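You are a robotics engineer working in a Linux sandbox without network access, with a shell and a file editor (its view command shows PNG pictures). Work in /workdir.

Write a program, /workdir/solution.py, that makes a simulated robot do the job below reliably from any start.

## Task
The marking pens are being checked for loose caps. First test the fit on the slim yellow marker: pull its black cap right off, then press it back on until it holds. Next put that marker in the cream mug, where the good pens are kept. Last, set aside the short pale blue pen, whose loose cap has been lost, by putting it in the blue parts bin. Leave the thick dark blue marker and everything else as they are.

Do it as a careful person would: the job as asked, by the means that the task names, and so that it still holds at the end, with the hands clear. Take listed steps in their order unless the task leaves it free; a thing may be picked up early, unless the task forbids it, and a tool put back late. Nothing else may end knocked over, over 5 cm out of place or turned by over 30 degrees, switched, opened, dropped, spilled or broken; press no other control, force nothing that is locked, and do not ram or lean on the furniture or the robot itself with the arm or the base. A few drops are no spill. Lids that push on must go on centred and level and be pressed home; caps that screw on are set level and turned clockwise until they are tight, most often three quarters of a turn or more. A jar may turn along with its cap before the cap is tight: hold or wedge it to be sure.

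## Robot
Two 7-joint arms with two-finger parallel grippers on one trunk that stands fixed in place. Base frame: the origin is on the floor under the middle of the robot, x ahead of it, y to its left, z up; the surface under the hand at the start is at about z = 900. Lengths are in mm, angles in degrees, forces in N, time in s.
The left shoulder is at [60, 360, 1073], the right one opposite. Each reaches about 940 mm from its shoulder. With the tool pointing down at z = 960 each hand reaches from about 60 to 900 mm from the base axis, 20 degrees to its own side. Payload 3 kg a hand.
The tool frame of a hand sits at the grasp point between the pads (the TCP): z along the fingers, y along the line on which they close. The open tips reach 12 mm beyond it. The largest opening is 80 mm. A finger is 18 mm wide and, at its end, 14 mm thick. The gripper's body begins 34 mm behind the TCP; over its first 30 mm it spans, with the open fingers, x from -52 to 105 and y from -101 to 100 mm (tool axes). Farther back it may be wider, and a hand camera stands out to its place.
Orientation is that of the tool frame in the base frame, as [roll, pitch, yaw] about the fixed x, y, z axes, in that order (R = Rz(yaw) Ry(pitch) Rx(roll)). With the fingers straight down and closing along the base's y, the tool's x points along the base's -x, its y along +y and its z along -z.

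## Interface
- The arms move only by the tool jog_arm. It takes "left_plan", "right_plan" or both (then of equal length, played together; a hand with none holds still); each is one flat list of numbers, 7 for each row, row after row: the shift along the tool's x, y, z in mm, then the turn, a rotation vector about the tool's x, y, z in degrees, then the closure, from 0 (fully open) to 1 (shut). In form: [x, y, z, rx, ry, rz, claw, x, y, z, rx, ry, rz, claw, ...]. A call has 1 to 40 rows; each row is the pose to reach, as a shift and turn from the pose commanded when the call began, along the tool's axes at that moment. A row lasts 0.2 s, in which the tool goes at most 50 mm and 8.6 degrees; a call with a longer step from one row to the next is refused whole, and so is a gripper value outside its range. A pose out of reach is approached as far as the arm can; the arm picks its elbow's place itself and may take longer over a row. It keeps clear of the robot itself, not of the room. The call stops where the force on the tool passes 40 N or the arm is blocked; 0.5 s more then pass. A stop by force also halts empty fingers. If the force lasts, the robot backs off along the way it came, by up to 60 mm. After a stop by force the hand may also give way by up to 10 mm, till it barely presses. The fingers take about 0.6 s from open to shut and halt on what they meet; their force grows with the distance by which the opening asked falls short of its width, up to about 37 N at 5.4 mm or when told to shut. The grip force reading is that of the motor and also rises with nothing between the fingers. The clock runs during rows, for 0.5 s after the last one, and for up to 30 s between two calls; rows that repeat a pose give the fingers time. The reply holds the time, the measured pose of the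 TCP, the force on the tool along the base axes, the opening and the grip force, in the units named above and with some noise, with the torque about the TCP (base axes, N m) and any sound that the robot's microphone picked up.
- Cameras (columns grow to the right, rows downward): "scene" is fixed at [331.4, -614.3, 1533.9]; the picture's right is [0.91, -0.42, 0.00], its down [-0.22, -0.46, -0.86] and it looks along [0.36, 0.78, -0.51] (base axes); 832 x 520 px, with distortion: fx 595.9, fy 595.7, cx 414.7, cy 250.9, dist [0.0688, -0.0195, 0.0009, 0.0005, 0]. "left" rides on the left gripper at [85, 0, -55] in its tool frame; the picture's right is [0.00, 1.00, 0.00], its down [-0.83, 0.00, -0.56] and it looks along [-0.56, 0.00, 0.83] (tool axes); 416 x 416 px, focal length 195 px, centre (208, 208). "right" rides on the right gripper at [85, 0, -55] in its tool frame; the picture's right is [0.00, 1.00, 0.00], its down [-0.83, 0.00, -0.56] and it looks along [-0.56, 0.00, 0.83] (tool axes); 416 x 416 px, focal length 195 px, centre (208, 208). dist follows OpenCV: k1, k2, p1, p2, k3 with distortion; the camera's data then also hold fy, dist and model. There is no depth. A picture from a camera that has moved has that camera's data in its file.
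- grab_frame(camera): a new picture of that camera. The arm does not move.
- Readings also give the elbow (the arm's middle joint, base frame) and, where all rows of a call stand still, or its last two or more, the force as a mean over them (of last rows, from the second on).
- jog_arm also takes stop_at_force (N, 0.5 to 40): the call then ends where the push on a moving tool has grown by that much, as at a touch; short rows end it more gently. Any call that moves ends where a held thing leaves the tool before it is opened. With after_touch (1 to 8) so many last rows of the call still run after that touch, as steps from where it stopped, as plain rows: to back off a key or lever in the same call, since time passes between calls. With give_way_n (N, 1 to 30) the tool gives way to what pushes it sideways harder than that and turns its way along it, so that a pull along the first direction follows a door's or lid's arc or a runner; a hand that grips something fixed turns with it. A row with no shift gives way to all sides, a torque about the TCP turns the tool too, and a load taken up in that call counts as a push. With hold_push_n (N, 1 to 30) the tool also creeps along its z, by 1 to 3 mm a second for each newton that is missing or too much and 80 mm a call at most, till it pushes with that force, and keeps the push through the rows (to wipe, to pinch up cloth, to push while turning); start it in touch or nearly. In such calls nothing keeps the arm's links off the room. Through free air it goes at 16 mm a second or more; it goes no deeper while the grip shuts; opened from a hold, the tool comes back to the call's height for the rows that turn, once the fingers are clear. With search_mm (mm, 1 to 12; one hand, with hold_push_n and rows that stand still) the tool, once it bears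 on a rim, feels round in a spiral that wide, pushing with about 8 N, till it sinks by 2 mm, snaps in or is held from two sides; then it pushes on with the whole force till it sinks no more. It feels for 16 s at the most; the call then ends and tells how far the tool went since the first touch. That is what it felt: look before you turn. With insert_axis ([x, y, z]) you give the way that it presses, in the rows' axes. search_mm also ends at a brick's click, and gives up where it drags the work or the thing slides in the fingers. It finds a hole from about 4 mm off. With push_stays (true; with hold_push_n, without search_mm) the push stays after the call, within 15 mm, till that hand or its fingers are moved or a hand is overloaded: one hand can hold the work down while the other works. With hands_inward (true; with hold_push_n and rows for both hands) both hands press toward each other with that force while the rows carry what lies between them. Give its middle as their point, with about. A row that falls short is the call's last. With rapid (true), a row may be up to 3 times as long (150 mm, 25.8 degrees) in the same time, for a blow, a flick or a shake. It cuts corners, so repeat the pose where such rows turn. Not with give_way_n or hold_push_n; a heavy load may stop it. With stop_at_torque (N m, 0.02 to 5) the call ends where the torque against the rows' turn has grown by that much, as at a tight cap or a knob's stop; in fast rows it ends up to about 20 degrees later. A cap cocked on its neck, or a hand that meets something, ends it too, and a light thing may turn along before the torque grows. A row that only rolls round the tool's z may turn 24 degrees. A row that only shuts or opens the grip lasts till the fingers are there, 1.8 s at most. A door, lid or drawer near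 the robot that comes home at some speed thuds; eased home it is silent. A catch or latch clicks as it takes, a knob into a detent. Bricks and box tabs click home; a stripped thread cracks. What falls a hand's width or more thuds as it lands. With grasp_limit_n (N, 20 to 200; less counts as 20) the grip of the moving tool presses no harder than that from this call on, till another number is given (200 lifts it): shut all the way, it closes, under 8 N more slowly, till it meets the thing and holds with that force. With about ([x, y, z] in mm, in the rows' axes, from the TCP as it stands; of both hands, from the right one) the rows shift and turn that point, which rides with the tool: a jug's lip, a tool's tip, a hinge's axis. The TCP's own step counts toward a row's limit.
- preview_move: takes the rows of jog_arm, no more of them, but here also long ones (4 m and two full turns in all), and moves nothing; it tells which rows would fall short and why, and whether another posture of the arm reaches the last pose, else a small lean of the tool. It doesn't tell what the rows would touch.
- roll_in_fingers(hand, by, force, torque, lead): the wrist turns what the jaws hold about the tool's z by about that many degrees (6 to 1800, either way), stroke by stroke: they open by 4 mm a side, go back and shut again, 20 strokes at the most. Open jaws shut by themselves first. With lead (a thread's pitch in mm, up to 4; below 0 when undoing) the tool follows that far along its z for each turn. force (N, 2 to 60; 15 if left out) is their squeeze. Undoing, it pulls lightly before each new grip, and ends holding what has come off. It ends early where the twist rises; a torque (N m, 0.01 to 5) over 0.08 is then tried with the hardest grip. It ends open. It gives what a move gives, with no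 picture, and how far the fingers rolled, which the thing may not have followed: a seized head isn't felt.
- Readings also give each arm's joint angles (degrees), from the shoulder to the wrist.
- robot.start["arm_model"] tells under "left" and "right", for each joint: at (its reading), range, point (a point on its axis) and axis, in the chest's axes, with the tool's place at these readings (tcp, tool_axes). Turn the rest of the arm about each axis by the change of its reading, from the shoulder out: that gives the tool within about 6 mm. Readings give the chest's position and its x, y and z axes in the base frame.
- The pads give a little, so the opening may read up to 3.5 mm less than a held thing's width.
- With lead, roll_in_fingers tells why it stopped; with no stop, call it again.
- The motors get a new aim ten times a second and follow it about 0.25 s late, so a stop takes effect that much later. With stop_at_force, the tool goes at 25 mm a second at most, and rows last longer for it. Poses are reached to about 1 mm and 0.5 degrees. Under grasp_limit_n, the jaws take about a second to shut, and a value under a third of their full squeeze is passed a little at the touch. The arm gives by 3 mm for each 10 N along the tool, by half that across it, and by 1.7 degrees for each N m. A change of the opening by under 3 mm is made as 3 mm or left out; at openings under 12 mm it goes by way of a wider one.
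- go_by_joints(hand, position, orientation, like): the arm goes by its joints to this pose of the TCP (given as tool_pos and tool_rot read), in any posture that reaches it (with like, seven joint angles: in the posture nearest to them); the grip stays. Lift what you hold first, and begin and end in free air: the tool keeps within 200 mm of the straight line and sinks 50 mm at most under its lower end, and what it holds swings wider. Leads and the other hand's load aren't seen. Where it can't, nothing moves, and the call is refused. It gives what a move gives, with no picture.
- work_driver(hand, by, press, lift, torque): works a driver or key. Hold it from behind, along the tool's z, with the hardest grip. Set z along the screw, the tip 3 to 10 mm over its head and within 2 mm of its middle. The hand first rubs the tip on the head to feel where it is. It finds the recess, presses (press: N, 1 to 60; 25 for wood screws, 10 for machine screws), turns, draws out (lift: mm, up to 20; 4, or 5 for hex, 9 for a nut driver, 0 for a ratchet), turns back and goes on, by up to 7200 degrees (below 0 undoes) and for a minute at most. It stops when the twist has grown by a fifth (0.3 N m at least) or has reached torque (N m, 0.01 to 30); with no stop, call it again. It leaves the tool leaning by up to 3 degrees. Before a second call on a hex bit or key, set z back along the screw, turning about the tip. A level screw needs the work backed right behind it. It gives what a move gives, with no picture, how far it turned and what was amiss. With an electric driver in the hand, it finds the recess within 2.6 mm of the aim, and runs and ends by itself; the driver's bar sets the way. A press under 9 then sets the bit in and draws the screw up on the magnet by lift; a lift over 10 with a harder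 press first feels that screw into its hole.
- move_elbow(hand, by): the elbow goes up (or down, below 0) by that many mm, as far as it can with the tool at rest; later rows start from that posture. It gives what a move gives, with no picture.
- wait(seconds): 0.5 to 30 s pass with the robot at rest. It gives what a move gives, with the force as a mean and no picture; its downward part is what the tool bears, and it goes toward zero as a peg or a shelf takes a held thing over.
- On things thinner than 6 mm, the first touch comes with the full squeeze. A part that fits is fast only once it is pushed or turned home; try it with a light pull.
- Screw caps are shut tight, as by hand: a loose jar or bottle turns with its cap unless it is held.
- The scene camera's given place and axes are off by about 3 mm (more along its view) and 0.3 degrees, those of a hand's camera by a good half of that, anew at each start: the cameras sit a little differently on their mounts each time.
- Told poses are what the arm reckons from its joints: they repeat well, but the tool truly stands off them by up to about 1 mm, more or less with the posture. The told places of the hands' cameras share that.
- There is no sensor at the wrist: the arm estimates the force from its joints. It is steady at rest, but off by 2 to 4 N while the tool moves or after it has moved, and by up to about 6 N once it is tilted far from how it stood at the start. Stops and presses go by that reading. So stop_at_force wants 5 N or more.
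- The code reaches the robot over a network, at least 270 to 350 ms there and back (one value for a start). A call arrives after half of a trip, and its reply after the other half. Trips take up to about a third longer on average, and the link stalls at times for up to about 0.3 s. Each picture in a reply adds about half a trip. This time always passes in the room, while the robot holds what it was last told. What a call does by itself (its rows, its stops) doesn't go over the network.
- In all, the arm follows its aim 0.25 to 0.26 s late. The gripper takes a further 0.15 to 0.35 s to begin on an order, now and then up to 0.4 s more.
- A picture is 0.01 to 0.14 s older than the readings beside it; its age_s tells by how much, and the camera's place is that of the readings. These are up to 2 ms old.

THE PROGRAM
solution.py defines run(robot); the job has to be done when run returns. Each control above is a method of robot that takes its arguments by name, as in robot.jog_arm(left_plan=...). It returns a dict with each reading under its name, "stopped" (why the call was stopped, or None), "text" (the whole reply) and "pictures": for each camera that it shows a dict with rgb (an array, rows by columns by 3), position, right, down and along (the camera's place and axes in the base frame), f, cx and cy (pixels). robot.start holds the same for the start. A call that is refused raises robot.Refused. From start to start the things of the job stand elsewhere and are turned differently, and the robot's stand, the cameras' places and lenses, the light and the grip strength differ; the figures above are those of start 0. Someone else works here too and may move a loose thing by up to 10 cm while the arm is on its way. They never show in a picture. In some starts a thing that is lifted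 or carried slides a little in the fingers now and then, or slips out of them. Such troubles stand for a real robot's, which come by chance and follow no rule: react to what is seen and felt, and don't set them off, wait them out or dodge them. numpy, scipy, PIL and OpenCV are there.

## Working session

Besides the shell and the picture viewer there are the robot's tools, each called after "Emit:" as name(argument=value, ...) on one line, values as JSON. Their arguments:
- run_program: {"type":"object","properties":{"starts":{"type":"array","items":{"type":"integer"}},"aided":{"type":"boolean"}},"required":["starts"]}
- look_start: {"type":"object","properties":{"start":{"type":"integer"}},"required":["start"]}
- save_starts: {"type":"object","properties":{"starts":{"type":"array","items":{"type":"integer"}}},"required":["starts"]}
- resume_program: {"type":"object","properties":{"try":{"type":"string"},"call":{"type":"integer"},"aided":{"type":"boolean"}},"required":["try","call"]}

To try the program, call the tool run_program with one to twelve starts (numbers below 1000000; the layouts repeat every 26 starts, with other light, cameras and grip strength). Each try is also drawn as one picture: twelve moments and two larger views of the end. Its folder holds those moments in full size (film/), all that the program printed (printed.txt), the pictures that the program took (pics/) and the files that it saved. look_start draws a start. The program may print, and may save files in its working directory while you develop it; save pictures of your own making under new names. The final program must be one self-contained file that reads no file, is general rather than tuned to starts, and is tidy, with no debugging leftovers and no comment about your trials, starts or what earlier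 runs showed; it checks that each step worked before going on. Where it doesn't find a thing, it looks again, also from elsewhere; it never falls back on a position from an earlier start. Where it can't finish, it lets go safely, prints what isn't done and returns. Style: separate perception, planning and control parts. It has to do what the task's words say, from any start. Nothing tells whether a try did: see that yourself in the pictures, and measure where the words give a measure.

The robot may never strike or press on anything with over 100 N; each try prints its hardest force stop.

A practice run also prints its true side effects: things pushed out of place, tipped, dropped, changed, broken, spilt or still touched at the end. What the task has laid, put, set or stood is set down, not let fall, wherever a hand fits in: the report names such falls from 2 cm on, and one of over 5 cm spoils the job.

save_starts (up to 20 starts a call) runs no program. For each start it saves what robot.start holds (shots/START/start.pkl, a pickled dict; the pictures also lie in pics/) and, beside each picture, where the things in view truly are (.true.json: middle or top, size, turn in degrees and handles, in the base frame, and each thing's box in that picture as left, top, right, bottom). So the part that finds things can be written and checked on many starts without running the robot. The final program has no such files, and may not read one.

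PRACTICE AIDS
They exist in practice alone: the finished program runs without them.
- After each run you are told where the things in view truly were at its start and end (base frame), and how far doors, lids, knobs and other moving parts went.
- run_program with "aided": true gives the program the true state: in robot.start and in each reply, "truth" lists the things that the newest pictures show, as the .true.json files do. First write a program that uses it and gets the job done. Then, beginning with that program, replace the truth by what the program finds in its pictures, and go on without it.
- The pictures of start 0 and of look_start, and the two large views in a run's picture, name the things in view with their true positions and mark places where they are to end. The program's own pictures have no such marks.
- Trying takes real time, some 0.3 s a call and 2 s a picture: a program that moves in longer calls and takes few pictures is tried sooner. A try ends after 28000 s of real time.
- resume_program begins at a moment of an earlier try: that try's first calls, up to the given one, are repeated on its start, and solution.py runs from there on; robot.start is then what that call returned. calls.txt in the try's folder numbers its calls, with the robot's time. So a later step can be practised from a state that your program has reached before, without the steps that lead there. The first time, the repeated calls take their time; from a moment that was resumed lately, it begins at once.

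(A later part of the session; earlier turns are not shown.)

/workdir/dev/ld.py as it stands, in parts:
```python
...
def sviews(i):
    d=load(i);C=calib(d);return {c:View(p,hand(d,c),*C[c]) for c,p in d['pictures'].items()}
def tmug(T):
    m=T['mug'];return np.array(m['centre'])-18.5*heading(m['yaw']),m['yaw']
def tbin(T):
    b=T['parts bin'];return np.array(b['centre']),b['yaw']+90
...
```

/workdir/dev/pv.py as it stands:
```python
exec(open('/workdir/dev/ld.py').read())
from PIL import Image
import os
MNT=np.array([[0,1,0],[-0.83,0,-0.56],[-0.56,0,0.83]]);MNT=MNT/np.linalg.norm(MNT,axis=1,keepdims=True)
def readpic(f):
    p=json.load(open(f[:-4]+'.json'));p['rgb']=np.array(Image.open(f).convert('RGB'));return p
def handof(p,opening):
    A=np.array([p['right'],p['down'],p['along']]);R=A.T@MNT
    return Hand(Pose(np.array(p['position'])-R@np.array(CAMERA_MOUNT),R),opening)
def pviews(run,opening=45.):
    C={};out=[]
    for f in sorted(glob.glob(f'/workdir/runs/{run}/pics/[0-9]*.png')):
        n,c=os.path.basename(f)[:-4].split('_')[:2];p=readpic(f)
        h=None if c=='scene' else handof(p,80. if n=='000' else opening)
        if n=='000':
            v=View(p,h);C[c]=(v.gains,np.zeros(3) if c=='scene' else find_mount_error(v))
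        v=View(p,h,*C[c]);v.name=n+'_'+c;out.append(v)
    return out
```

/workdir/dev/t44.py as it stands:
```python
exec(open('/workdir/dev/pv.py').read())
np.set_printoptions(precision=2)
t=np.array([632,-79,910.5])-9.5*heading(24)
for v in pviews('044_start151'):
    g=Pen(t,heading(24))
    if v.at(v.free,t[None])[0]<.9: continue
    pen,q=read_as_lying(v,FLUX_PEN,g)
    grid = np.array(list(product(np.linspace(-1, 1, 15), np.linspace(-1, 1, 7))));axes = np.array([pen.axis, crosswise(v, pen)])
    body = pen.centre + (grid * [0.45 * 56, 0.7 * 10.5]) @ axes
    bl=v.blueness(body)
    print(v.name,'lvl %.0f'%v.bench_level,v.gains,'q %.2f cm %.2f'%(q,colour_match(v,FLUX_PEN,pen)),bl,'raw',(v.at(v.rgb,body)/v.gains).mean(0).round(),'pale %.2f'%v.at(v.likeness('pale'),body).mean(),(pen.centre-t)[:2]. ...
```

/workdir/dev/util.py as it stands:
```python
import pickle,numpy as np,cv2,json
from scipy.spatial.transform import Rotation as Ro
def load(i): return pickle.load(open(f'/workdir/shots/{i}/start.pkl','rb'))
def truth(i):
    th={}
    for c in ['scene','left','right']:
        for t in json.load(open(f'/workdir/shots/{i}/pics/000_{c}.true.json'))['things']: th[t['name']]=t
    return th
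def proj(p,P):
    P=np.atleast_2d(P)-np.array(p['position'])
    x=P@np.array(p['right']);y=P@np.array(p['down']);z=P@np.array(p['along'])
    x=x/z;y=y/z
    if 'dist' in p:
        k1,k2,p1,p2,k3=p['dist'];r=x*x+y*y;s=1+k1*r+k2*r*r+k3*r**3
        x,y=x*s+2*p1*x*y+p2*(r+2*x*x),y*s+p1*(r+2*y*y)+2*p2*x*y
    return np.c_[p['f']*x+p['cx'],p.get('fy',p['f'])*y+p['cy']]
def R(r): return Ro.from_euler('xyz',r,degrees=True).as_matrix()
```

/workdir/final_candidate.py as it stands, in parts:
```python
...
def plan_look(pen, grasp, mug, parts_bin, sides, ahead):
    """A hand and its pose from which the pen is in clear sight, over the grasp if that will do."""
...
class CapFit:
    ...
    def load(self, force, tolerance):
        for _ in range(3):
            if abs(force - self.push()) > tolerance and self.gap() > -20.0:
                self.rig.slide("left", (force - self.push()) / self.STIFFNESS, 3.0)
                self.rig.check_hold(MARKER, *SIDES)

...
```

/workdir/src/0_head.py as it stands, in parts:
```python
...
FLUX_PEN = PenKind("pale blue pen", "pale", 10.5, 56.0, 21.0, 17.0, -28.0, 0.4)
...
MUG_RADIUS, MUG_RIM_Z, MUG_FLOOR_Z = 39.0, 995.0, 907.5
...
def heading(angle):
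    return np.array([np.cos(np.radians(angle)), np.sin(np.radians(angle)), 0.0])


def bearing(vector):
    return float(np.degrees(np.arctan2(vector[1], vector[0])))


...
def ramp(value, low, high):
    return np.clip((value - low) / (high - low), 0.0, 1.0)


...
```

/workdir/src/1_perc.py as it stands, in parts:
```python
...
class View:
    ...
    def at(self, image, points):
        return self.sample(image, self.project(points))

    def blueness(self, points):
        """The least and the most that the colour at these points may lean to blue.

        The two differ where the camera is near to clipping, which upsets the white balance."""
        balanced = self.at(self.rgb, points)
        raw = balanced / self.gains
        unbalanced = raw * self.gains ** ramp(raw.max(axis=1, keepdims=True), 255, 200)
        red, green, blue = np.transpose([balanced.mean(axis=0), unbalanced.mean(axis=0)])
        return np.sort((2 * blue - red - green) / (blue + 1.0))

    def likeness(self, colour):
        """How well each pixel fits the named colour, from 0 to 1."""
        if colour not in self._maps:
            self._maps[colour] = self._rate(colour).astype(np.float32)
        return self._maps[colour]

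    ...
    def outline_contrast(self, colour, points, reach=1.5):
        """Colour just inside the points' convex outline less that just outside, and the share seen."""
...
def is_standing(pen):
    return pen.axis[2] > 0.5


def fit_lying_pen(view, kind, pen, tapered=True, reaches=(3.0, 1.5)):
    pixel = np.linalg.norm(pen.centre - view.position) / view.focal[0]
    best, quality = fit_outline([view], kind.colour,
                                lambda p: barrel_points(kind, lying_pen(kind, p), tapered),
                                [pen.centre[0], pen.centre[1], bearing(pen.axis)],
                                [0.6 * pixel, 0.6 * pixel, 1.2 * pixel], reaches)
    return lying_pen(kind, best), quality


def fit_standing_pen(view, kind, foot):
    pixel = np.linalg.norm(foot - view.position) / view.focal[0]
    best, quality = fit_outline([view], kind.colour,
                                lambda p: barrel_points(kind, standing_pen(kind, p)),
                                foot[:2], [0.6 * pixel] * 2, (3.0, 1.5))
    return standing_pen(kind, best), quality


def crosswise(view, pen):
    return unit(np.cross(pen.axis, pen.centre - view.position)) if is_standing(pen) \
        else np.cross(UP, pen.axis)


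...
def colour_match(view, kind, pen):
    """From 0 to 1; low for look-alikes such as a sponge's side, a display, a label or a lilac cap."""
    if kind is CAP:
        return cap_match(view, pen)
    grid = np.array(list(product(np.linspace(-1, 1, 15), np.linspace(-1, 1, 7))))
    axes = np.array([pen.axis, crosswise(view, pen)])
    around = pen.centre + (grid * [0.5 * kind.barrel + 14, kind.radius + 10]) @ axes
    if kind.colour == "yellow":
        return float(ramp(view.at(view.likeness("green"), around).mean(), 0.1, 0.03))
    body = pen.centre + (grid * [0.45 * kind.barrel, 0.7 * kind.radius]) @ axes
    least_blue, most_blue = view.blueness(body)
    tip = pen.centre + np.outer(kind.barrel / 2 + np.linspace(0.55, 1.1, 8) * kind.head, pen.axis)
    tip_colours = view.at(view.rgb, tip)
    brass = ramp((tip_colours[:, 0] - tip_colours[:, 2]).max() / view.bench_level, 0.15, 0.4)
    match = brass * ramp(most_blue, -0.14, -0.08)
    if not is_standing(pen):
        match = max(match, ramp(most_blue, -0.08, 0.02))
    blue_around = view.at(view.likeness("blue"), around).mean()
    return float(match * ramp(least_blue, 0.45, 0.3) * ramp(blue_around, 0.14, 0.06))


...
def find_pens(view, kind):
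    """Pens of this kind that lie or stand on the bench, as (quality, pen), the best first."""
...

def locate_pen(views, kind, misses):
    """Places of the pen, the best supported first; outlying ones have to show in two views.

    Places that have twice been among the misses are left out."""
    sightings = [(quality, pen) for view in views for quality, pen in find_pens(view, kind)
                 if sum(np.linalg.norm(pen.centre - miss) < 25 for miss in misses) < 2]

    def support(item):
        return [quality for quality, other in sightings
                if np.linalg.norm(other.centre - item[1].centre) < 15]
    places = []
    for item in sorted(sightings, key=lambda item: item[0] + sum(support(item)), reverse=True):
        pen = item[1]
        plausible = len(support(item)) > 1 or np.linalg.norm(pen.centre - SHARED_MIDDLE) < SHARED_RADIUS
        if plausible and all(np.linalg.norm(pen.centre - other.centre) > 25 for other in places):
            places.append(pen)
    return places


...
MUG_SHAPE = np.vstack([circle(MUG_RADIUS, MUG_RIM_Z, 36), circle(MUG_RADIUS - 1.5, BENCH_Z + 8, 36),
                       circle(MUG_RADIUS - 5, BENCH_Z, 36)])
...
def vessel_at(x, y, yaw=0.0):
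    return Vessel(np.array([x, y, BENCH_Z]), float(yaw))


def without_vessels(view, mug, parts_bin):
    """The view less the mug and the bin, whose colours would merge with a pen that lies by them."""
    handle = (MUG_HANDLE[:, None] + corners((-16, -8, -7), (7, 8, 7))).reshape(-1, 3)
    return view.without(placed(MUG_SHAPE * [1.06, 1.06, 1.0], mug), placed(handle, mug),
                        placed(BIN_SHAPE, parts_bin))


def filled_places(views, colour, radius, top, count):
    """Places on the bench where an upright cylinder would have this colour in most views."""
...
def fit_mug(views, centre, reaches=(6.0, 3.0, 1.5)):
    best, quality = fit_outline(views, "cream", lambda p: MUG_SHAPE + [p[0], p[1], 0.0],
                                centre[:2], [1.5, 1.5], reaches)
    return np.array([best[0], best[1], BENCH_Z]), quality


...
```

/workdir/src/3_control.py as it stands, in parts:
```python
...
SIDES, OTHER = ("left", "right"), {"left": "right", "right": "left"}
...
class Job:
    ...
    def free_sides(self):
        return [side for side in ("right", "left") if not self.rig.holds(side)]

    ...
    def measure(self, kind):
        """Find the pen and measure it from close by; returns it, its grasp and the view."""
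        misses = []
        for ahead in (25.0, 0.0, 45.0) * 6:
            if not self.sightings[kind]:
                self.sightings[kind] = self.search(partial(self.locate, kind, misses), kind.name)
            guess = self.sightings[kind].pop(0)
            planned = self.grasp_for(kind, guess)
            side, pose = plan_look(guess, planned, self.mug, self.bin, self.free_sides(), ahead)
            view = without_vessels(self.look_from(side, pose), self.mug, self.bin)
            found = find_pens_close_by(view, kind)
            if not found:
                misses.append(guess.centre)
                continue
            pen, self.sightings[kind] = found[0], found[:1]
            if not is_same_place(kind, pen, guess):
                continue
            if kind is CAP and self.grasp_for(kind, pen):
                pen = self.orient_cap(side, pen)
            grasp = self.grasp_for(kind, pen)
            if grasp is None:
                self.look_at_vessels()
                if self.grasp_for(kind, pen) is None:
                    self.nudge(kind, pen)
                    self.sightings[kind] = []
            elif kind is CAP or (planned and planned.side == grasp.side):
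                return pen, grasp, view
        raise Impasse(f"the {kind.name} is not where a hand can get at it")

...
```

Emit:
save_starts(starts=[720,721,722,723,724,725,726,727,728,729,730,731,732,733,734,735,736,737,738,739])

```text
shots/720: start.pkl, pics/000_scene.true.json, pics/000_right.true.json, pics/000_left.true.json
shots/721: start.pkl, pics/000_scene.true.json, pics/000_right.true.json, pics/000_left.true.json
shots/722: start.pkl, pics/000_scene.true.json, pics/000_right.true.json, pics/000_left.true.json
shots/723: start.pkl, pics/000_scene.true.json, pics/000_right.true.json, pics/000_left.true.json
shots/724: start.pkl, pics/000_scene.true.json, pics/000_right.true.json, pics/000_left.true.json
shots/725: start.pkl, pics/000_scene.true.json, pics/000_right.true.json, pics/000_left.true.json
shots/726: start.pkl, pics/000_scene.true.json, pics/000_right.true.json, pics/000_left.true.json
shots/727: start.pkl, pics/000_scene.true.json, pics/000_right.true.json, pics/000_left.true.json
shots/728: start.pkl, pics/000_scene.true.json, pics/000_right.true.json, pics/000_left.true.json
shots/729: start.pkl, pics/000_scene.true.json, pics/000_right.true.json, pics/000_left.true.json
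shots/730: start.pkl, pics/000_scene.true.json, pics/000_right.true.json, pics/000_left.true.json
shots/731: start.pkl, pics/000_scene.true.json, pics/000_right.true.json, pics/000_left.true.json
shots/732: start.pkl, pics/000_scene.true.json, pics/000_right.true.json, pics/000_left.true.json
shots/733: start.pkl, pics/000_scene.true.json, pics/000_right.true.json, pics/000_left.true.json
shots/734: start.pkl, pics/000_scene.true.json, pics/000_right.true.json, pics/000_left.true.json
shots/735: start.pkl, pics/000_scene.true.json, pics/000_right.true.json, pics/000_left.true.json
shots/736: start.pkl, pics/000_scene.true.json, pics/000_right.true.json, pics/000_left.true.json
shots/737: start.pkl, pics/000_scene.true.json, pics/000_right.true.json, pics/000_left.true.json
shots/738: start.pkl, pics/000_scene.true.json, pics/000_right.true.json, pics/000_left.true.json
shots/739: start.pkl, pics/000_scene.true.json, pics/000_right.true.json, pics/000_left.true.json
```

```bash
cd /workdir && cat > dev/t45.py <<'E'
exec(open('/workdir/dev/pv.py').read())
from multiprocessing import Pool
def feats(view,pen):
    kind=FLUX_PEN
    grid = np.array(list(product(np.linspace(-1, 1, 15), np.linspace(-1, 1, 7))));axes = np.array([pen.axis, crosswise(view, pen)])
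    around = pen.centre + (grid * [0.5 * kind.barrel + 14, kind.radius + 10]) @ axes
    body = pen.centre + (grid * [0.45 * kind.barrel, 0.7 * kind.radius]) @ axes
    tip = pen.centre + np.outer(kind.barrel / 2 + np.linspace(0.55, 1.1, 8) * kind.head, pen.axis)
    g2=np.stack(np.meshgrid(np.arange(-60,60.1,1.),np.arange(-24,24.1,1.)),-1)
    return dict(body=view.at(view.rgb,body),gains=view.gains,tip=view.at(view.rgb,tip),lvl=view.bench_level,blue=view.at(view.likeness('blue'),around).mean(),
        patch=view.at(view.rgb,pen.centre+g2@axes).astype(np.float16),standing=is_standing(pen),dist=np.linalg.norm(pen.centre-view.position)/view.focal[0])
colour_match=lambda *a:1.0
def one(src):
    if isinstance(src,int):
        i=src;V=list(sviews(i).items())
    else:
        i=int(src.split('start')[1]);V=[(v.name,v) for v in pviews(src)]
    T=truth(i%26);t=np.array(T['flux pen']['centre'])-9.5*heading(24);out=[]
    c,y=tmug(T);mug=vessel_at(c[0],c[1],y);c,y=tbin(T);b=vessel_at(c[0],c[1],y)
    for n,v in V:
        for q,p in find_pens(without_vessels(v,mug,b),FLUX_PEN):
            out.append(dict(src=src,name=n,q=q,off=(p.centre-t)[:2],yaw=bearing(p.axis),pen=(p.centre,p.axis),**feats(v,p)))
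    return out
S=sorted(int(s) for s in os.listdir('shots'))+[r for r in sorted(os.listdir('runs')) if r[:3] in('014','035','039','043','044')]
with Pool(2) as P: R=sum(P.map(one,S,2),[])
pickle.dump(R,open('dev/t45.pkl','wb'));print(len(R))
E
time python3 dev/t45.py
```

```text
3258
real	6m35.493s
user	12m18.066s
sys	0m14.508s
```

```bash
cd /workdir && cat > dev/t46.py <<'E'
exec(open('/workdir/dev/ld.py').read())
np.set_printoptions(precision=2)
R=pickle.load(open('dev/t45.pkl','rb'))
for r in R:
    o=r['off'];r['cls']='pen' if np.linalg.norm(o)<25 else 'disp' if np.linalg.norm(o-[150,-47])<25 else 'other'
    b=r['body'];raw=b/r['gains'];u=raw*r['gains']**ramp(raw.max(1,keepdims=True),255,200)
    f=lambda c:(2*c[2]-c[0]-c[1])/(c[2]+1)
    r['bal'],r['unb']=f(b.mean(0)),f(u.mean(0));r['raw']=raw.mean(0)
    r['brass']=(r['tip'][:,0]-r['tip'][:,2]).max()/r['lvl']
    m=b.mean(0);r['green']=(2*m[1]-m[0]-m[2])/m.max();r['gb']=(m[1]-m[2])/m.max()
    m=u.mean(0);r['ugreen']=(2*m[1]-m[0]-m[2])/m.max()
    r['close']=r['dist']<1.3
if __name__=='__main__':
  for cl in (1,0):
    for c in('pen','disp','other'):
        X=[r for r in R if r['cls']==c and r['close']==cl];print('close' if cl else 'far',c,len(X))
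        if X:
          for k in('q','bal','unb','green','ugreen','gb','brass','blue'): print('   ',k,np.percentile([r[k] for r in X],[0,1,5,25,50,75,95,99,100]))
  import collections
  print(collections.Counter((tuple((r['off']/30).round()*30),r['standing']) for r in R if r['cls']=='other').most_common(14))
E
python3 dev/t46.py | sed 's/np.float64//g'
```

```text
close pen 125
    q [0.38 0.45 0.61 0.65 0.86 0.9  0.92 0.94 0.99]
    bal [-0.17 -0.11 -0.07  0.02  0.07  0.11  0.17  0.21  0.23]
    unb [-0.16 -0.1   0.01  0.05  0.08  0.09  0.13  0.17  0.18]
    green [-0.02 -0.01  0.01  0.03  0.04  0.05  0.07  0.08  0.08]
    ugreen [0.   0.01 0.01 0.02 0.03 0.03 0.04 0.05 0.06]
    gb [-0.07 -0.06 -0.05 -0.02 -0.01  0.01  0.04  0.06  0.08]
    brass [0.1  0.4  0.63 0.8  0.91 1.   1.07 1.37 1.48]
    blue [0. 0. 0. 0. 0. 0. 0. 0. 0.]
close disp 117
    q [0.38 0.44 0.45 0.47 0.51 0.54 0.64 0.7  0.79]
    bal [-0.26 -0.26 -0.24 -0.2  -0.19 -0.17 -0.14 -0.1  -0.09]
    unb [-0.37 -0.33 -0.25 -0.2  -0.19 -0.17 -0.14 -0.11 -0.07]
    green [0.09 0.11 0.14 0.17 0.19 0.2  0.2  0.21 0.21]
    ugreen [0.06 0.11 0.13 0.17 0.19 0.19 0.2  0.21 0.21]
    gb [0.06 0.08 0.09 0.11 0.12 0.12 0.14 0.14 0.14]
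    brass [0.   0.   0.04 0.06 0.07 0.09 0.14 0.16 0.17]
    blue [0. 0. 0. 0. 0. 0. 0. 0. 0.]
close other 140
    q [0.35 0.38 0.47 0.6  0.71 0.82 0.92 0.96 0.98]
    bal [-0.18 -0.14 -0.02  0.1   0.21  0.43  0.81  0.9   0.93]
    unb [-0.03 -0.01  0.02  0.08  0.2   0.4   0.8   0.89  0.92]
    green [-0.28 -0.26 -0.23 -0.1   0.02  0.04  0.06  0.07  0.08]
    ugreen [-0.28 -0.27 -0.24 -0.11  0.02  0.03  0.04  0.04  0.04]
    gb [-0.4  -0.39 -0.35 -0.18 -0.06 -0.02  0.02  0.06  0.07]
    brass [-1.07 -1.05 -0.93 -0.06  0.11  0.88  1.13  1.33  1.37]
    blue [0.   0.   0.   0.   0.   0.19 0.48 0.51 0.52]
far pen 1031
    q [0.4  0.46 0.6  0.83 0.93 0.96 0.99 0.99 1.  ]
    bal [-0.26 -0.14 -0.07  0.04  0.1   0.14  0.2   0.23  0.29]
    unb [-0.42 -0.06  0.01  0.04  0.08  0.12  0.16  0.19  0.21]
    green [-0.08 -0.01  0.    0.02  0.04  0.05  0.07  0.09  0.11]
    ugreen [-0.04  0.    0.01  0.02  0.02  0.03  0.05  0.06  0.22]
    gb [-0.12 -0.07 -0.06 -0.04 -0.02  0.    0.04  0.07  0.09]
    brass [-0.06 -0.05  0.05  0.37  0.5   0.66  0.91  1.06  1.35]
    blue [0.   0.   0.   0.   0.   0.   0.   0.   0.01]
far disp 1082
    q [0.36 0.51 0.56 0.67 0.79 0.86 0.91 0.93 0.96]
    bal [-0.28 -0.25 -0.23 -0.2  -0.18 -0.16 -0.1  -0.01  0.11]
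    unb [-0.29 -0.25 -0.23 -0.2  -0.19 -0.17 -0.12 -0.05 -0.01]
    green [0.01 0.06 0.12 0.17 0.19 0.19 0.2  0.22 0.24]
    ugreen [0.02 0.05 0.11 0.16 0.18 0.19 0.2  0.22 0.24]
    gb [-0.02  0.03  0.07  0.11  0.12  0.12  0.13  0.14  0.15]
    brass [-0.01  0.    0.04  0.06  0.08  0.1   0.13  0.15  2.78]
    blue [0. 0. 0. 0. 0. 0. 0. 0. 0.]
far other 763
    q [0.35 0.35 0.37 0.45 0.57 0.67 0.96 0.98 0.99]
    bal [-1.22 -0.5  -0.39 -0.    0.11  0.61  0.84  0.91  1.12]
    unb [-1.3  -0.5  -0.4  -0.    0.1   0.61  0.82  0.9   1.12]
    green [-0.29 -0.27 -0.24 -0.15 -0.01  0.04  0.46  0.69  0.71]
    ugreen [-0.29 -0.27 -0.25 -0.16 -0.02  0.03  0.46  0.69  0.71]
    gb [-0.47 -0.39 -0.36 -0.25 -0.04  0.02  0.26  0.34  0.39]
    brass [-2.47 -2.01 -1.45 -0.32 -0.04  0.08  0.52  1.19  1.7 ]
    blue [0.   0.   0.   0.   0.   0.37 0.5  0.53 0.73]
[((((-60.0), (360.0)), np.True_), 191), ((((330.0), (-300.0)), np.False_), 72), ((((30.0), (420.0)), np.True_), 49), ((((-30.0), (360.0)), np.False_), 42), ((((-30.0), (360.0)), np.True_), 29), ((((360.0), (-300.0)), np.False_), 23), ((((120.0), (-180.0)), np.False_), 17), ((((60.0), (150.0)), np.False_), 17), ((((60.0), (690.0)), np.False_), 16), ((((240.0), (540.0)), np.False_), 16), ((((-30.0), (390.0)), np.False_), 13), ((((60.0), (60.0)), np.False_), 13), ((((60.0), (0.0)), np.False_), 12), ((((360.0), (-330.0)), np.False_), 10)]
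```

```bash
cd /workdir && cat > dev/t47.py <<'E'
__name__='x';exec(open('/workdir/dev/t46.py').read())
def variant(r,k):
    lo,hi=sorted((r['bal'],r['unb']));brass=ramp(r['brass'],.15,.4)
    if k=='old': lo=hi=r['unb']
    m=brass*ramp(hi,-.14,-.08)
    if not r['standing']:
        c={'old':ramp(hi,-.08,.02),'least':ramp(lo,-.08,.02),'most':ramp(hi,-.08,.02),'mostg':ramp(hi,-.08,.02)*ramp(r['green'],.11,.07),'mostg2':ramp(hi,-.08,.02)*ramp(r['green'],.09,.05),
           'leastg':ramp(lo,-.08,.02)*ramp(r['green'],.11,.07)}[k]
        m=max(m,c)
    return r['q']*m*ramp(lo,.45,.3)*ramp(r['blue'],.14,.06)
for k in('old','least','most','mostg','mostg2','leastg'):
    print(k,[(('close' if cl else 'far'),c,sum((variant(r,k)>(.5 if r['standing'] else .4 if cl else .35))!=(c=='pen') for r in R if r['cls']==c and r['close']==cl)) for cl in(1,0) for c in('pen','disp','other')])
def show(r,k): print(r['src'],r['name'],r['cls'],r['off'].round(),'st' if r['standing'] else '','d%.1f q%.2f v%.2f bal%.2f unb%.2f gr%.2f br%.2f'%(r['dist'],r['q'],variant(r,k),r['bal'],r['unb'],r['green'],r['brass']),r['raw'].round(),r['gains'])
k='leastg'
for r in R:
    ok=variant(r,k)>(.5 if r['standing'] else .4 if r['close'] else .35)
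    if r['cls']=='pen' and not ok or r['cls']=='disp' and (ok or variant(r,'mostg')>.35): show(r,k)
import collections
print(collections.Counter((str(r['src']),tuple(((r['off']/30).round()*30).tolist())) for r in R if r['cls']=='other' and r['close'] and variant(r,k)>.4))
print(collections.Counter((tuple(((r['off']/60).round()*60).tolist())) for r in R if r['cls']=='other' and not r['close'] and variant(r,k)>.35))
E
python3 dev/t47.py
```

```text
old [('close', 'pen', np.int64(3)), ('close', 'disp', np.int64(0)), ('close', 'other', np.int64(82)), ('far', 'pen', np.int64(18)), ('far', 'disp', np.int64(3)), ('far', 'other', np.int64(256))]
least [('close', 'pen', np.int64(1)), ('close', 'disp', np.int64(0)), ('close', 'other', np.int64(82)), ('far', 'pen', np.int64(32)), ('far', 'disp', np.int64(3)), ('far', 'other', np.int64(252))]
most [('close', 'pen', np.int64(1)), ('close', 'disp', np.int64(0)), ('close', 'other', np.int64(82)), ('far', 'pen', np.int64(4)), ('far', 'disp', np.int64(17)), ('far', 'other', np.int64(264))]
mostg [('close', 'pen', np.int64(1)), ('close', 'disp', np.int64(0)), ('close', 'other', np.int64(82)), ('far', 'pen', np.int64(5)), ('far', 'disp', np.int64(12)), ('far', 'other', np.int64(257))]
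mostg2 [('close', 'pen', np.int64(1)), ('close', 'disp', np.int64(0)), ('close', 'other', np.int64(81)), ('far', 'pen', np.int64(11)), ('far', 'disp', np.int64(8)), ('far', 'other', np.int64(257))]
leastg [('close', 'pen', np.int64(1)), ('close', 'disp', np.int64(0)), ('close', 'other', np.int64(81)), ('far', 'pen', np.int64(32)), ('far', 'disp', np.int64(3)), ('far', 'other', np.int64(245))]
531 left pen [ 0. -1.]  d3.2 q0.96 v0.24 bal0.16 unb-0.07 gr0.06 br0.21 [244. 235. 225.] [0.89 1.02 1.11]
604 left pen [8. 5.]  d2.9 q0.58 v0.19 bal-0.05 unb0.07 gr0.06 br0.14 [156. 164. 169.] [1.04 1.02 0.95]
717 left disp [151. -57.]  d4.0 q0.91 v0.25 bal-0.03 unb-0.05 gr0.07 br0.10 [232. 234. 226.] [0.98 1.01 1.01]
014_start52 003_left disp [142. -65.]  d2.2 q0.60 v0.13 bal-0.02 unb-0.06 gr0.04 br0.07 [220. 222. 212.] [0.98 0.99 1.02]
014_start52 047_left disp [141. -64.]  d2.2 q0.60 v0.37 bal0.02 unb-0.02 gr0.01 br0.07 [225. 226. 220.] [0.98 0.99 1.02]
014_start52 057_left disp [141. -63.]  d2.2 q0.61 v0.32 bal0.02 unb-0.03 gr0.02 br0.07 [222. 223. 217.] [0.98 0.99 1.02]
014_start52 059_left disp [140. -58.]  d2.6 q0.70 v0.51 bal0.04 unb-0.01 gr0.01 br0.06 [233. 234. 230.] [0.98 0.99 1.02]
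014_start62 057_left disp [141. -57.]  d2.6 q0.68 v0.19 bal-0.03 unb-0.05 gr0.07 br0.05 [226. 226. 218.] [0.97 1.01 1.01]
035_start106 058_left pen [13.  9.]  d2.5 q0.52 v0.29 bal-0.02 unb0.02 gr0.02 br-0.04 [189. 193. 194.] [1.02 1.   0.98]
035_start107 057_left pen [18.  8.]  d2.6 q0.44 v0.32 bal0.06 unb-0.01 gr0.05 br-0.04 [155. 155. 150.] [0.95 1.01 1.04]
039_start116 048_left pen [  1. -11.]  d3.3 q0.78 v0.13 bal-0.06 unb0.01 gr0.04 br0.17 [245. 248. 248.] [1.01 1.01 0.98]
039_start121 002_left pen [ 2. -6.]  d3.3 q0.56 v0.25 bal-0.03 unb-0.04 gr0.04 br-0.05 [169. 167. 164.] [0.98 1.01 1.01]
039_start125 059_right pen [ 5. -6.]  d0.8 q0.38 v0.38 bal0.19 unb0.17 gr0.03 br0.10 [111. 116. 116.] [0.95 1.   1.06]
039_start127 058_left pen [15.  9.]  d2.4 q0.48 v0.25 bal0.02 unb-0.03 gr0.07 br-0.05 [143. 141. 138.] [0.96 1.02 1.03]
043_start129 003_left pen [10.  4.]  d2.6 q0.45 v0.35 bal-0.02 unb0.00 gr0.06 br0.35 [156. 156. 157.] [0.99 1.03 0.99]
043_start129 061_left pen [16. 10.]  d2.6 q0.44 v0.27 bal-0.02 unb0.01 gr0.07 br-0.01 [175. 175. 177.] [0.99 1.03 0.99]
043_start129 069_left pen [18. 13.]  d2.5 q0.40 v0.16 bal-0.04 unb-0.02 gr0.07 br-0.03 [161. 161. 161.] [0.99 1.03 0.99]
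043_start129 072_left pen [16. 10.]  d2.4 q0.44 v0.18 bal-0.04 unb-0.01 gr0.07 br-0.04 [193. 193. 193.] [0.99 1.03 0.99]
043_start133 057_left pen [14. 10.]  d2.4 q0.44 v0.33 bal0.03 unb-0.01 gr0.04 br-0.04 [161. 162. 160.] [0.98 1.01 1.02]
043_start136 060_left pen [13.  4.]  d2.4 q0.57 v0.18 bal-0.02 unb0.05 gr0.09 br0.03 [193. 196. 201.] [1.   1.03 0.97]
044_start140 002_left pen [ 1. -3.]  d2.2 q0.81 v0.07 bal-0.07 unb0.04 gr0.04 br-0.02 [240. 248. 250.] [1.04 1.01 0.96]
044_start140 048_left pen [ 0. -3.]  d2.2 q0.77 v0.00 bal-0.10 unb0.02 gr0.03 br-0.04 [247. 251. 252.] [1.04 1.01 0.96]
044_start140 058_left pen [ 1. -3.]  d2.2 q0.63 v0.00 bal-0.08 unb0.03 gr0.04 br-0.03 [242. 248. 250.] [1.04 1.01 0.96]
044_start140 060_left pen [15. 10.]  d2.3 q0.49 v0.00 bal-0.12 unb-0.04 gr0.04 br-0.05 [158. 161. 160.] [1.04 1.01 0.96]
044_start141 056_left pen [8. 6.]  d2.4 q0.53 v0.00 bal-0.10 unb0.01 gr0.03 br-0.02 [200. 202. 204.] [1.03 1.01 0.96]
044_start142 003_left pen [-3. -7.]  d3.3 q0.81 v0.26 bal0.14 unb-0.06 gr0.05 br0.23 [232. 212. 202.] [0.87 1.04 1.12]
044_start142 060_left pen [-2. -6.]  d3.3 q0.79 v0.14 bal0.12 unb-0.13 gr0.05 br0.19 [240. 217. 206.] [0.87 1.04 1.12]
044_start146 060_left pen [15. 10.]  d2.4 q0.45 v0.21 bal-0.03 unb0.00 gr0.02 br-0.05 [174. 178. 178.] [1.02 1.   0.98]
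044_start148 003_left pen [13.  5.]  d2.7 q0.55 v0.34 bal-0.02 unb0.02 gr0.05 br-0.01 [183. 186. 187.] [1.   1.02 0.98]
044_start148 048_left pen [12.  4.]  d2.7 q0.54 v0.32 bal-0.02 unb0.02 gr0.05 br0.01 [180. 182. 183.] [1.   1.02 0.98]
044_start148 058_left pen [12.  5.]  d2.7 q0.54 v0.35 bal-0.02 unb0.02 gr0.05 br0.02 [186. 189. 190.] [1.   1.02 0.98]
044_start148 060_left pen [15. 10.]  d2.4 q0.49 v0.18 bal-0.04 unb-0.01 gr0.05 br-0.04 [167. 168. 168.] [1.   1.02 0.98]
044_start149 094_right disp [148. -48.]  d3.0 q0.88 v0.45 bal0.01 unb-0.03 gr0.04 br0.10 [230. 230. 224.] [0.98 1.   1.02]
044_start149 131_right disp [147. -44.]  d3.0 q0.86 v0.23 bal-0.01 unb-0.05 gr0.05 br0.11 [229. 230. 221.] [0.98 1.   1.02]
044_start149 147_right disp [147. -49.]  d3.0 q0.89 v0.13 bal-0.02 unb-0.07 gr0.06 br0.10 [229. 230. 219.] [0.98 1.   1.02]
044_start151 000_right pen [ 1. -1.]  d2.8 q0.93 v0.33 bal0.20 unb-0.04 gr0.02 br0.15 [234. 217. 205.] [0.87 1.02 1.15]
044_start151 072_right pen [-0. -1.]  d2.8 q0.93 v0.00 bal0.16 unb-0.17 gr-0.00 br0.05 [245. 221. 207.] [0.87 1.02 1.15]
044_start151 072_right disp [148. -47.]  d3.2 q0.93 v0.00 bal0.01 unb-0.20 gr0.08 br0.10 [227. 203. 176.] [0.87 1.02 1.15]
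044_start151 083_right pen [ 1. -1.]  d2.8 q0.93 v0.00 bal0.21 unb-0.13 gr0.06 br0.04 [249. 239. 224.] [0.87 1.02 1.15]
044_start151 086_left disp [149. -56.]  d3.2 q0.89 v0.00 bal-0.03 unb-0.12 gr0.07 br0.06 [235. 237. 219.] [0.97 0.99 1.04]
044_start151 087_right pen [ 1. -0.]  d2.1 q0.96 v0.00 bal0.19 unb-0.18 gr0.04 br0.03 [252. 237. 222.] [0.87 1.02 1.15]
044_start151 087_right disp [149. -49.]  d2.5 q0.82 v0.00 bal0.11 unb-0.16 gr0.05 br0.09 [236. 216. 196.] [0.87 1.02 1.15]
044_start151 095_right pen [ 0. -1.]  d2.8 q0.93 v0.00 bal0.17 unb-0.17 gr0.01 br0.05 [246. 225. 210.] [0.87 1.02 1.15]
044_start151 099_right pen [-0. -0.]  d1.7 q0.95 v0.00 bal0.24 unb-0.13 gr0.08 br0.05 [254. 252. 237.] [0.87 1.02 1.15]
044_start151 103_right pen [ 3. -0.]  d2.2 q0.93 v0.00 bal0.18 unb-0.19 gr0.03 br-0.02 [251. 234. 218.] [0.87 1.02 1.15]
Counter({('035_start106', (60.0, 0.0)): 4, ('039_start122', (30.0, 90.0)): 4, ('043_start136', (60.0, 60.0)): 4, ('014_start54', (-30.0, -60.0)): 3, ('014_start54', (90.0, 90.0)): 3, ('035_start110', (-30.0, -90.0)): 3, ('039_start115', (60.0, 90.0)): 3, ('039_start122', (-60.0, 60.0)): 3, ('043_start131', (-90.0, 60.0)): 3, ('043_start133', (-60.0, 0.0)): 3, ('043_start134', (-0.0, -60.0)): 3, ('044_start148', (60.0, -60.0)): 3, ('044_start149', (-60.0, 0.0)): 3, ('035_start107', (0.0, 150.0)): 2, ('035_start110', (60.0, -0.0)): 2, ('035_start110', (-90.0, 30.0)): 2, ('035_start112', (150.0, 300.0)): 2, ('035_start112', (60.0, 150.0)): 2, ('039_start115', (150.0, 150.0)): 2, ('039_start115', (150.0, 90.0)): 2, ('039_start120', (-30.0, -30.0)): 2, ('039_start120', (-30.0, 0.0)): 2, ('039_start120', (-30.0, 90.0)): 2, ('039_start120', (60.0, 150.0)): 2, ('039_start120', (-30.0, 60.0)): 2, ('039_start121', (0.0, 60.0)): 2, ('039_start122', (30.0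, 150.0)): 2, ('044_start140', (-90.0, -0.0)): 2, ('044_start149', (60.0, 60.0)): 2, ('014_start54', (-60.0, -60.0)): 1, ('039_start115', (0.0, 120.0)): 1, ('043_start128', (120.0, 240.0)): 1, ('043_start128', (120.0, 210.0)): 1, ('043_start128', (60.0, 150.0)): 1, ('043_start128', (60.0, 120.0)): 1, ('044_start140', (-60.0, -0.0)): 1})
Counter({(360.0, -300.0): 95, (0.0, 120.0): 16, (300.0, -300.0): 15, (-60.0, 60.0): 12, (120.0, 120.0): 11, (60.0, 120.0): 10, (60.0, 60.0): 8, (120.0, 300.0): 8, (180.0, -120.0): 7, (240.0, -420.0): 7, (120.0, 240.0): 7, (60.0, -0.0): 6, (-60.0, -0.0): 6, (180.0, 120.0): 5, (240.0, -300.0): 4, (240.0, -120.0): 4, (60.0, 180.0): 4, (-0.0, 60.0): 4, (-0.0, -60.0): 3, (120.0, 60.0): 2, (0.0, 180.0): 2, (120.0, -240.0): 1, (120.0, -180.0): 1, (240.0, 120.0): 1, (300.0, -360.0): 1, (360.0, 480.0): 1, (-120.0, -300.0): 1, (-0.0, 240.0): 1, (360.0, -0.0): 1, (60.0, -240.0): 1, (360.0, -360.0): 1})
```

```bash
cd /workdir && python3 - <<'E'
p='src/1_perc.py'
s=open(p).read()
old=s[s.index('    def blueness(self, points):'):s.index('    def likeness(self, colour):')]
new='''    def tints(self, points):
        """The least and the most that the colour at these points may lean to blue, and its lean to green.

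        The first two differ where the camera is near to clipping, which upsets the white balance."""
        balanced = self.at(self.rgb, points)
        raw = balanced / self.gains
        unbalanced = raw * self.gains ** ramp(raw.max(axis=1, keepdims=True), 255, 200)
        red, green, blue = np.transpose([balanced.mean(axis=0), unbalanced.mean(axis=0)])
        least_blue, most_blue = np.sort((2 * blue - red - green) / (blue + 1.0))
        return least_blue, most_blue, ((2 * green - red - blue) / (green + 1.0)).mean()

    def pixel_size(self, point):
        return np.linalg.norm(point - self.position) / self.focal[0]

'''
s=s.replace(old,new)
old=s[s.index('    least_blue, most_blue = view.blueness(body)'):s.index('    blue_around = view.at(')]
new='''    least_blue, most_blue, greenish = view.tints(body)
    tip = pen.centre + np.outer(kind.barrel / 2 + np.linspace(0.55, 1.1, 8) * kind.head, pen.axis)
    tip_colours = view.at(view.rgb, tip)
    brass = ramp((tip_colours[:, 0] - tip_colours[:, 2]).max() / view.bench_level, 0.15, 0.4)
    match = brass * ramp(most_blue, -0.14, -0.08)
    if not is_standing(pen):  # without the brass nib, only a clear blue will do where the nib should show
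        should_show = view.pixel_size(pen.centre) < 1.3 and view.at(view.free, tip).min() > 0.5
        bluish = ramp(least_blue, 0.0, 0.05) if should_show else ramp(most_blue, -0.08, 0.02)
        match = max(match, bluish * ramp(greenish, 0.1, 0.06))
'''
s=s.replace(old,new)
s=s.replace("    pixel = np.linalg.norm(pen.centre - view.position) / view.focal[0]\n","    pixel = view.pixel_size(pen.centre)\n").replace("    pixel = np.linalg.norm(foot - view.position) / view.focal[0]\n","    pixel = view.pixel_size(foot)\n")
s=s.replace('''def locate_pen(views, kind, misses):
    """Places of the pen, the best supported first; outlying ones have to show in two views.

    Places that have twice been among the misses are left out."""
    sightings = [(quality, pen) for view in views for quality, pen in find_pens(view, kind)
                 if sum(np.linalg.norm(pen.centre - miss) < 25 for miss in misses) < 2]
''','''def times_missed(pen, misses):
    return sum(np.linalg.norm(pen.centre - miss) < 25 for miss in misses)


def locate_pen(views, kind, misses):
    """Places of the pen, the best supported first; outlying ones have to show in two views.

    Places that have three times been among the misses are left out."""
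    sightings = [(quality, pen) for view in views for quality, pen in find_pens(view, kind)
                 if times_missed(pen, misses) < 3]
''')
open(p,'w').write(s)
p='src/3_control.py'
s=open(p).read()
s=s.replace('''            side, pose = plan_look(guess, planned, self.mug, self.bin, self.free_sides(), ahead)
''','''            side, pose = plan_look(guess, planned, self.mug, self.bin, self.free_sides(), ahead)
            if times_missed(guess, misses) == 1 and OTHER[side] in self.free_sides():  # try the other camera
                side, pose = plan_look(guess, None, self.mug, self.bin, [OTHER[side]], ahead)
''')
s=s.replace("for ahead in (25.0, 0.0, 45.0) * 6:","for ahead in (25.0, 0.0, 45.0) * 8:")
open(p,'w').write(s)
E
sed -i 's/bl=v.blueness(body)/bl=np.array(v.tints(body))/' dev/t44.py; python3 dev/t44.py | grep right | sed 's/np.float64//g' | cut -c1-12,38-
cat > dev/t48.py <<'E'
__name__='x';exec(open('/workdir/dev/t46.py').read())
def var(r):
    lo,hi=sorted((r['bal'],r['unb']));m=ramp(r['brass'],.15,.4)*ramp(hi,-.14,-.08)
    if not r['standing']: m=max(m,(ramp(lo,0,.05) if r['close'] else ramp(hi,-.08,.02))*ramp((r['green']+r['ugreen'])/2,.1,.06))
    return r['q']*m*ramp(lo,.45,.3)*ramp(r['blue'],.14,.06)
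print([(('close' if cl else 'far'),c,int(sum((var(r)>(.5 if r['standing'] else .4 if cl else .35))!=(c=='pen') for r in R if r['cls']==c and r['close']==cl))) for cl in(1,0) for c in('pen','disp','other')])
for r in sorted([r for r in R if r['close'] and r['cls']!='disp' and r['blue']<.1],key=lambda r:r['brass'])[:24]: print(r['src'],r['name'],r['cls'],r['off'].round(),'st' if r['standing'] else '','d%.1f q%.2f v%.2f bal%.2f unb%.2f gr%.2f br%.2f'%(r['dist'],r['q'],var(r),r['bal'],r['unb'],r['green'],r['brass']),r['raw'].round())
E
python3 dev/t48.py
```

```text
000_right lv.93 cm 1.00 [-0.04  0.2   0.01] raw [234. 217. 205.] pale 1.00 [ 1. -1.] 34 [((0.93), [1.0, -1.0])]
065_right lv.91 cm 1.00 [-0.13  0.23  0.05] raw [251. 243. 229.] pale 1.00 [-2. -3.] 34 [((0.91), [-3.0, -3.0])]
072_right lv.92 cm 1.00 [-0.18  0.16 -0.02] raw [246. 221. 207.] pale 1.00 [ 1. -1.] 33 [((0.93), [-0.0, -1.0]), ((0.72), [148.0, -47.0])]
076_right lv.81 cm 1.00 [-0.15  0.21  0.04] raw [251. 241. 225.] pale 1.00 [-1. -2.] 33 [((0.83), [-2.0, -2.0])]
083_right lv.93 cm 1.00 [-0.14  0.21  0.04] raw [249. 239. 224.] pale 1.00 [ 1. -1.] 33 [((0.93), [1.0, -1.0])]
087_right lv.96 cm 1.00 [-0.18  0.19  0.02] raw [252. 237. 222.] pale 1.00 [ 0. -0.] 33 [((0.96), [1.0, -0.0]), ((0.82), [149.0, -49.0])]
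091_right lv.80 cm 1.00 [0.08 0.2  0.01] raw [205. 190. 180.] pale 0.94 [ 1. -2.] 34 [((0.8), [1.0, -2.0])]
095_right lv.93 cm 1.00 [-0.17  0.17 -0.  ] raw [246. 225. 210.] pale 1.00 [ 1. -1.] 33 [((0.93), [0.0, -1.0])]
099_right lv0.95 cm 0.74 [-0.13  0.24  0.07] raw [254. 252. 237.] pale 1.00 [-0. -1.] 34 [((0.69), [-0.0, -0.0])]
103_right lv.93 cm 1.00 [-0.19  0.18  0.02] raw [251. 234. 218.] pale 1.00 [4. 0.] -148 [((0.93), [3.0, -0.0])]
[('close', 'pen', 1), ('close', 'disp', 0), ('close', 'other', 80), ('far', 'pen', 4), ('far', 'disp', 11), ('far', 'other', 257)]
16 scene other [ 35. 411.] st d1.3 q0.63 v0.00 bal0.45 unb0.47 gr-0.12 br-0.77 [154. 167. 215.]
044_start140 072_right other [-79. -14.]  d1.0 q0.35 v0.00 bal-0.11 unb0.03 gr0.07 br-0.07 [161. 167. 170.]
651 scene other [-25. 365.]  d1.2 q0.53 v0.12 bal0.42 unb0.42 gr-0.13 br-0.06 [51. 53. 65.]
039_start115 187_right other [60. 76.]  d0.7 q0.69 v0.69 bal0.08 unb0.10 gr0.04 br-0.05 [178. 188. 195.]
035_start112 131_right other [ 48. 136.]  d0.7 q0.71 v0.71 bal0.21 unb0.19 gr0.02 br-0.04 [172. 187. 197.]
043_start136 076_right other [71. 54.]  d1.0 q0.81 v0.00 bal-0.01 unb0.09 gr0.08 br-0.04 [223. 235. 242.]
043_start128 113_right other [113. 223.]  d0.7 q0.67 v0.67 bal0.28 unb0.28 gr0.01 br-0.04 [118. 128. 138.]
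035_start107 104_right other [  8. 146.]  d0.7 q0.58 v0.58 bal0.07 unb0.07 gr0.04 br-0.04 [130. 139. 146.]
043_start131 103_right other [-85.  69.]  d0.7 q0.69 v0.69 bal0.14 unb0.16 gr0.06 br-0.04 [171. 184. 195.]
043_start136 072_right other [72. 56.]  d0.5 q0.71 v0.71 bal0.06 unb0.11 gr0.05 br-0.03 [186. 197. 210.]
039_start122 126_right other [ 21. 141.]  d0.7 q0.76 v0.76 bal0.11 unb0.10 gr0.04 br-0.03 [152. 159. 163.]
043_start128 143_right other [ 53. 134.]  d0.7 q0.77 v0.77 bal0.15 unb0.13 gr0.03 br-0.03 [178. 185. 189.]
039_start120 150_right other [-38.  79.]  d0.7 q0.66 v0.66 bal0.21 unb0.18 gr0.03 br-0.03 [159. 167. 172.]
738 scene other [-43. 364.]  d1.2 q0.42 v0.00 bal0.52 unb0.52 gr-0.17 br-0.03 [ 76.  89. 117.]
039_start122 181_right other [18. 94.]  d0.7 q0.72 v0.72 bal0.19 unb0.18 gr0.04 br-0.02 [175. 190. 200.]
039_start115 156_left other [140. 101.]  d0.7 q0.69 v0.69 bal0.14 unb0.14 gr0.03 br-0.01 [154. 162. 166.]
044_start149 153_right other [52. 58.]  d0.7 q0.53 v0.53 bal0.22 unb0.19 gr0.02 br0.02 [195. 210. 220.]
039_start122 070_right other [-45.  70.]  d0.8 q0.37 v0.37 bal0.16 unb0.16 gr0.03 br0.03 [156. 166. 174.]
014_start61 012_right other [101. 238.]  d1.1 q0.39 v0.00 bal-0.02 unb-0.02 gr0.04 br0.04 [123. 122. 122.]
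014_start54 110_right other [100.  77.]  d0.8 q0.56 v0.56 bal0.28 unb0.27 gr0.01 br0.05 [149. 159. 164.]
039_start125 059_right pen [ 5. -6.]  d0.8 q0.38 v0.38 bal0.19 unb0.17 gr0.03 br0.10 [111. 116. 116.]
044_start149 106_right other [-60.  12.]  d1.1 q0.81 v0.31 bal0.07 unb0.00 gr0.01 br0.25 [252. 253. 253.]
014_start54 072_right other [-46. -61.]  d1.0 q0.55 v0.55 bal0.17 unb0.05 gr0.01 br0.29 [227. 232. 229.]
643 scene pen [-1. -5.]  d1.3 q0.99 v0.99 bal0.17 unb0.12 gr0.06 br0.35 [206. 213. 217.]
```

```bash
cd /workdir && time python3 dev/t42.py
```

```text
11 ['bullet marker [[-12.0, 8.0, 23]]']
14 ['flux pen [[0.0, -0.0, 34], [346.0, -314.0, -165]]']
17 ['mug 3 65']
509 ['bullet marker [[0.0, 4.0, 21], [-19.0, -7.0, 0]]']
523 ['mug 8 2']
537 ['mug 6 61']
557 ['bin 11 0']
558 ['flux pen [[-5.0, -15.0, 32]]']
606 ['mug 935 117']
607 ['flux pen [[-0.0, -2.0, 34], [24.0, 400.0, 29]]']
622 ['bin 11 0']
624 ['bin 16 1']
626 ['flux pen [[-2.0, -1.0, 34], [28.0, 405.0, 32]]']
629 ['bin 14 0', 'bullet marker [[-15.0, -0.0, 25]]', 'flux pen [[-14.0, -1.0, 34]]']
630 ['flux pen [[-2.0, -2.0, 32], [158.0, -129.0, 177]]']
633 ['flux pen [[-7.0, -13.0, 33]]']
641 ['mug 5 73']
663 ['bin 12 2']
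672 ['mug 8 4', 'bullet marker [[7.0, -10.0, 25]]']
679 ['bullet marker [[-12.0, 4.0, 25]]', 'flux pen [[-12.0, 1.0, 34]]']
685 ['bin 7 4']
696 ['flux pen [[9.0, -16.0, 34]]']
698 ['mug 3 156']
710 ['bin 10 0']
717 ['flux pen [[1.0, -2.0, 34], [151.0, -57.0, -94]]']
719 ['mug 3 81']
730 ['flux pen [[-2.0, -5.0, 33], [36.0, 421.0, 35]]']
['scene', 'right', 'left']
[[0.   0.   0.47 0.69 0.65 0.  ]
 [0.62 0.52 0.67 0.74 0.87 0.  ]
 [0.67 0.58 0.72 0.76 0.91 0.  ]
 [0.72 0.66 0.8  0.92 0.96 0.94]]
mug [[0.39 0.   0.  ]
 [0.54 0.   0.51]
 [0.65 0.59 0.65]] level [[34.62 49.06 42.47]
 [54.06 63.98 65.14]
 [79.6  92.88 96.29]]
real	8m34.769s
user	16m17.502s
sys	0m14.939s
```

```bash
cd /workdir && cat > dev/t49.py <<'E'
exec(open('/workdir/dev/pv.py').read())
np.set_printoptions(precision=2)
i=606;D=sviews(i);V=list(D.values());T={**truth(i%26),**truth(i)};c,y=tmug(T);print(c,y,[(k,v.gains,v.bench_level) for k,v in D.items()])
for place in filled_places(V,'cream',28,MUG_RIM_Z,6):
    cc,q=fit_mug(V,place);print(place,cc,q,[round(v.outline_contrast('cream',MUG_SHAPE+cc*[1,1,0],3.)[0],2) for v in V],[round(v.outline_contrast('cream',MUG_SHAPE+cc*[1,1,0],3.)[1],2) for v in V])
cc,q=fit_mug(V,c);print('true',cc,q,[np.round(v.outline_contrast('cream',MUG_SHAPE+cc*[1,1,0],3.),2) for v in V])
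d=load(i)['pictures'];a=d['scene']['rgb'][52:468,:,::-1]
top=np.hstack([a,d['left']['rgb'][:,:,::-1]]);bot=np.hstack([D['scene'].likeness('cream')[52:468],D['left'].likeness('cream')])*255
for v in pviews('043_start136'):
    if v.name=='076_right': print(find_pens(v,FLUX_PEN))
x=np.hstack([cv2.imread('runs/043_start136/pics/076_right.png'),cv2.imread('runs/044_start149/pics/106_right.png'),d['right']['rgb'][:,:,::-1]])
cv2.imwrite('dev/z.png',np.vstack([top,np.dstack([bot]*3).astype(np.uint8),x]))
E
python3 dev/t49.py
```

```text
[601.48 363.6  947.  ] 153.0 [('scene', array([0.97, 1.  , 1.03]), 79.60088348388672), ('right', array([0.99, 1.01, 1.  ]), 69.92227172851562), ('left', array([0.92, 1.01, 1.09]), 73.36516571044922)]
(np.float64(610.0), np.float64(370.0)) [603.81 371.12 900.  ] 0.3493356541329073 [0.56, 0.0, 0.14] [1.0, 0.0, 1.0]
(np.float64(500.0), np.float64(-520.0)) [ 482.   -563.31  900.  ] 0.3920453265918847 [0.39, 0.0, 0.0] [1.0, 0.0, 0.0]
(np.float64(420.0), np.float64(610.0)) [427.88 607.19 900.  ] 0.022711334943908562 [0.02, 0.0, 0.0] [0.25, 0.0, 0.08]
(np.float64(980.0), np.float64(610.0)) [953.56 649.38 900.  ] 0.0990893456161887 [0.0, 0.0, 0.07] [0.0, 0.0, 0.56]
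(np.float64(980.0), np.float64(520.0)) [971.   513.81 900.  ] 0.02400123359672892 [0.0, 0.02, -0.0] [0.0, 0.07, 0.25]
(np.float64(980.0), np.float64(530.0)) [969.88 513.12 900.  ] 0.023373954192114375 [0.0, 0.02, -0.0] [0.0, 0.07, 0.26]
true [603.73 371.48 900.  ] 0.3480831522247172 [array([0.57, 1.  ]), array([0., 0.]), array([0.13, 1.  ])]
[]
```

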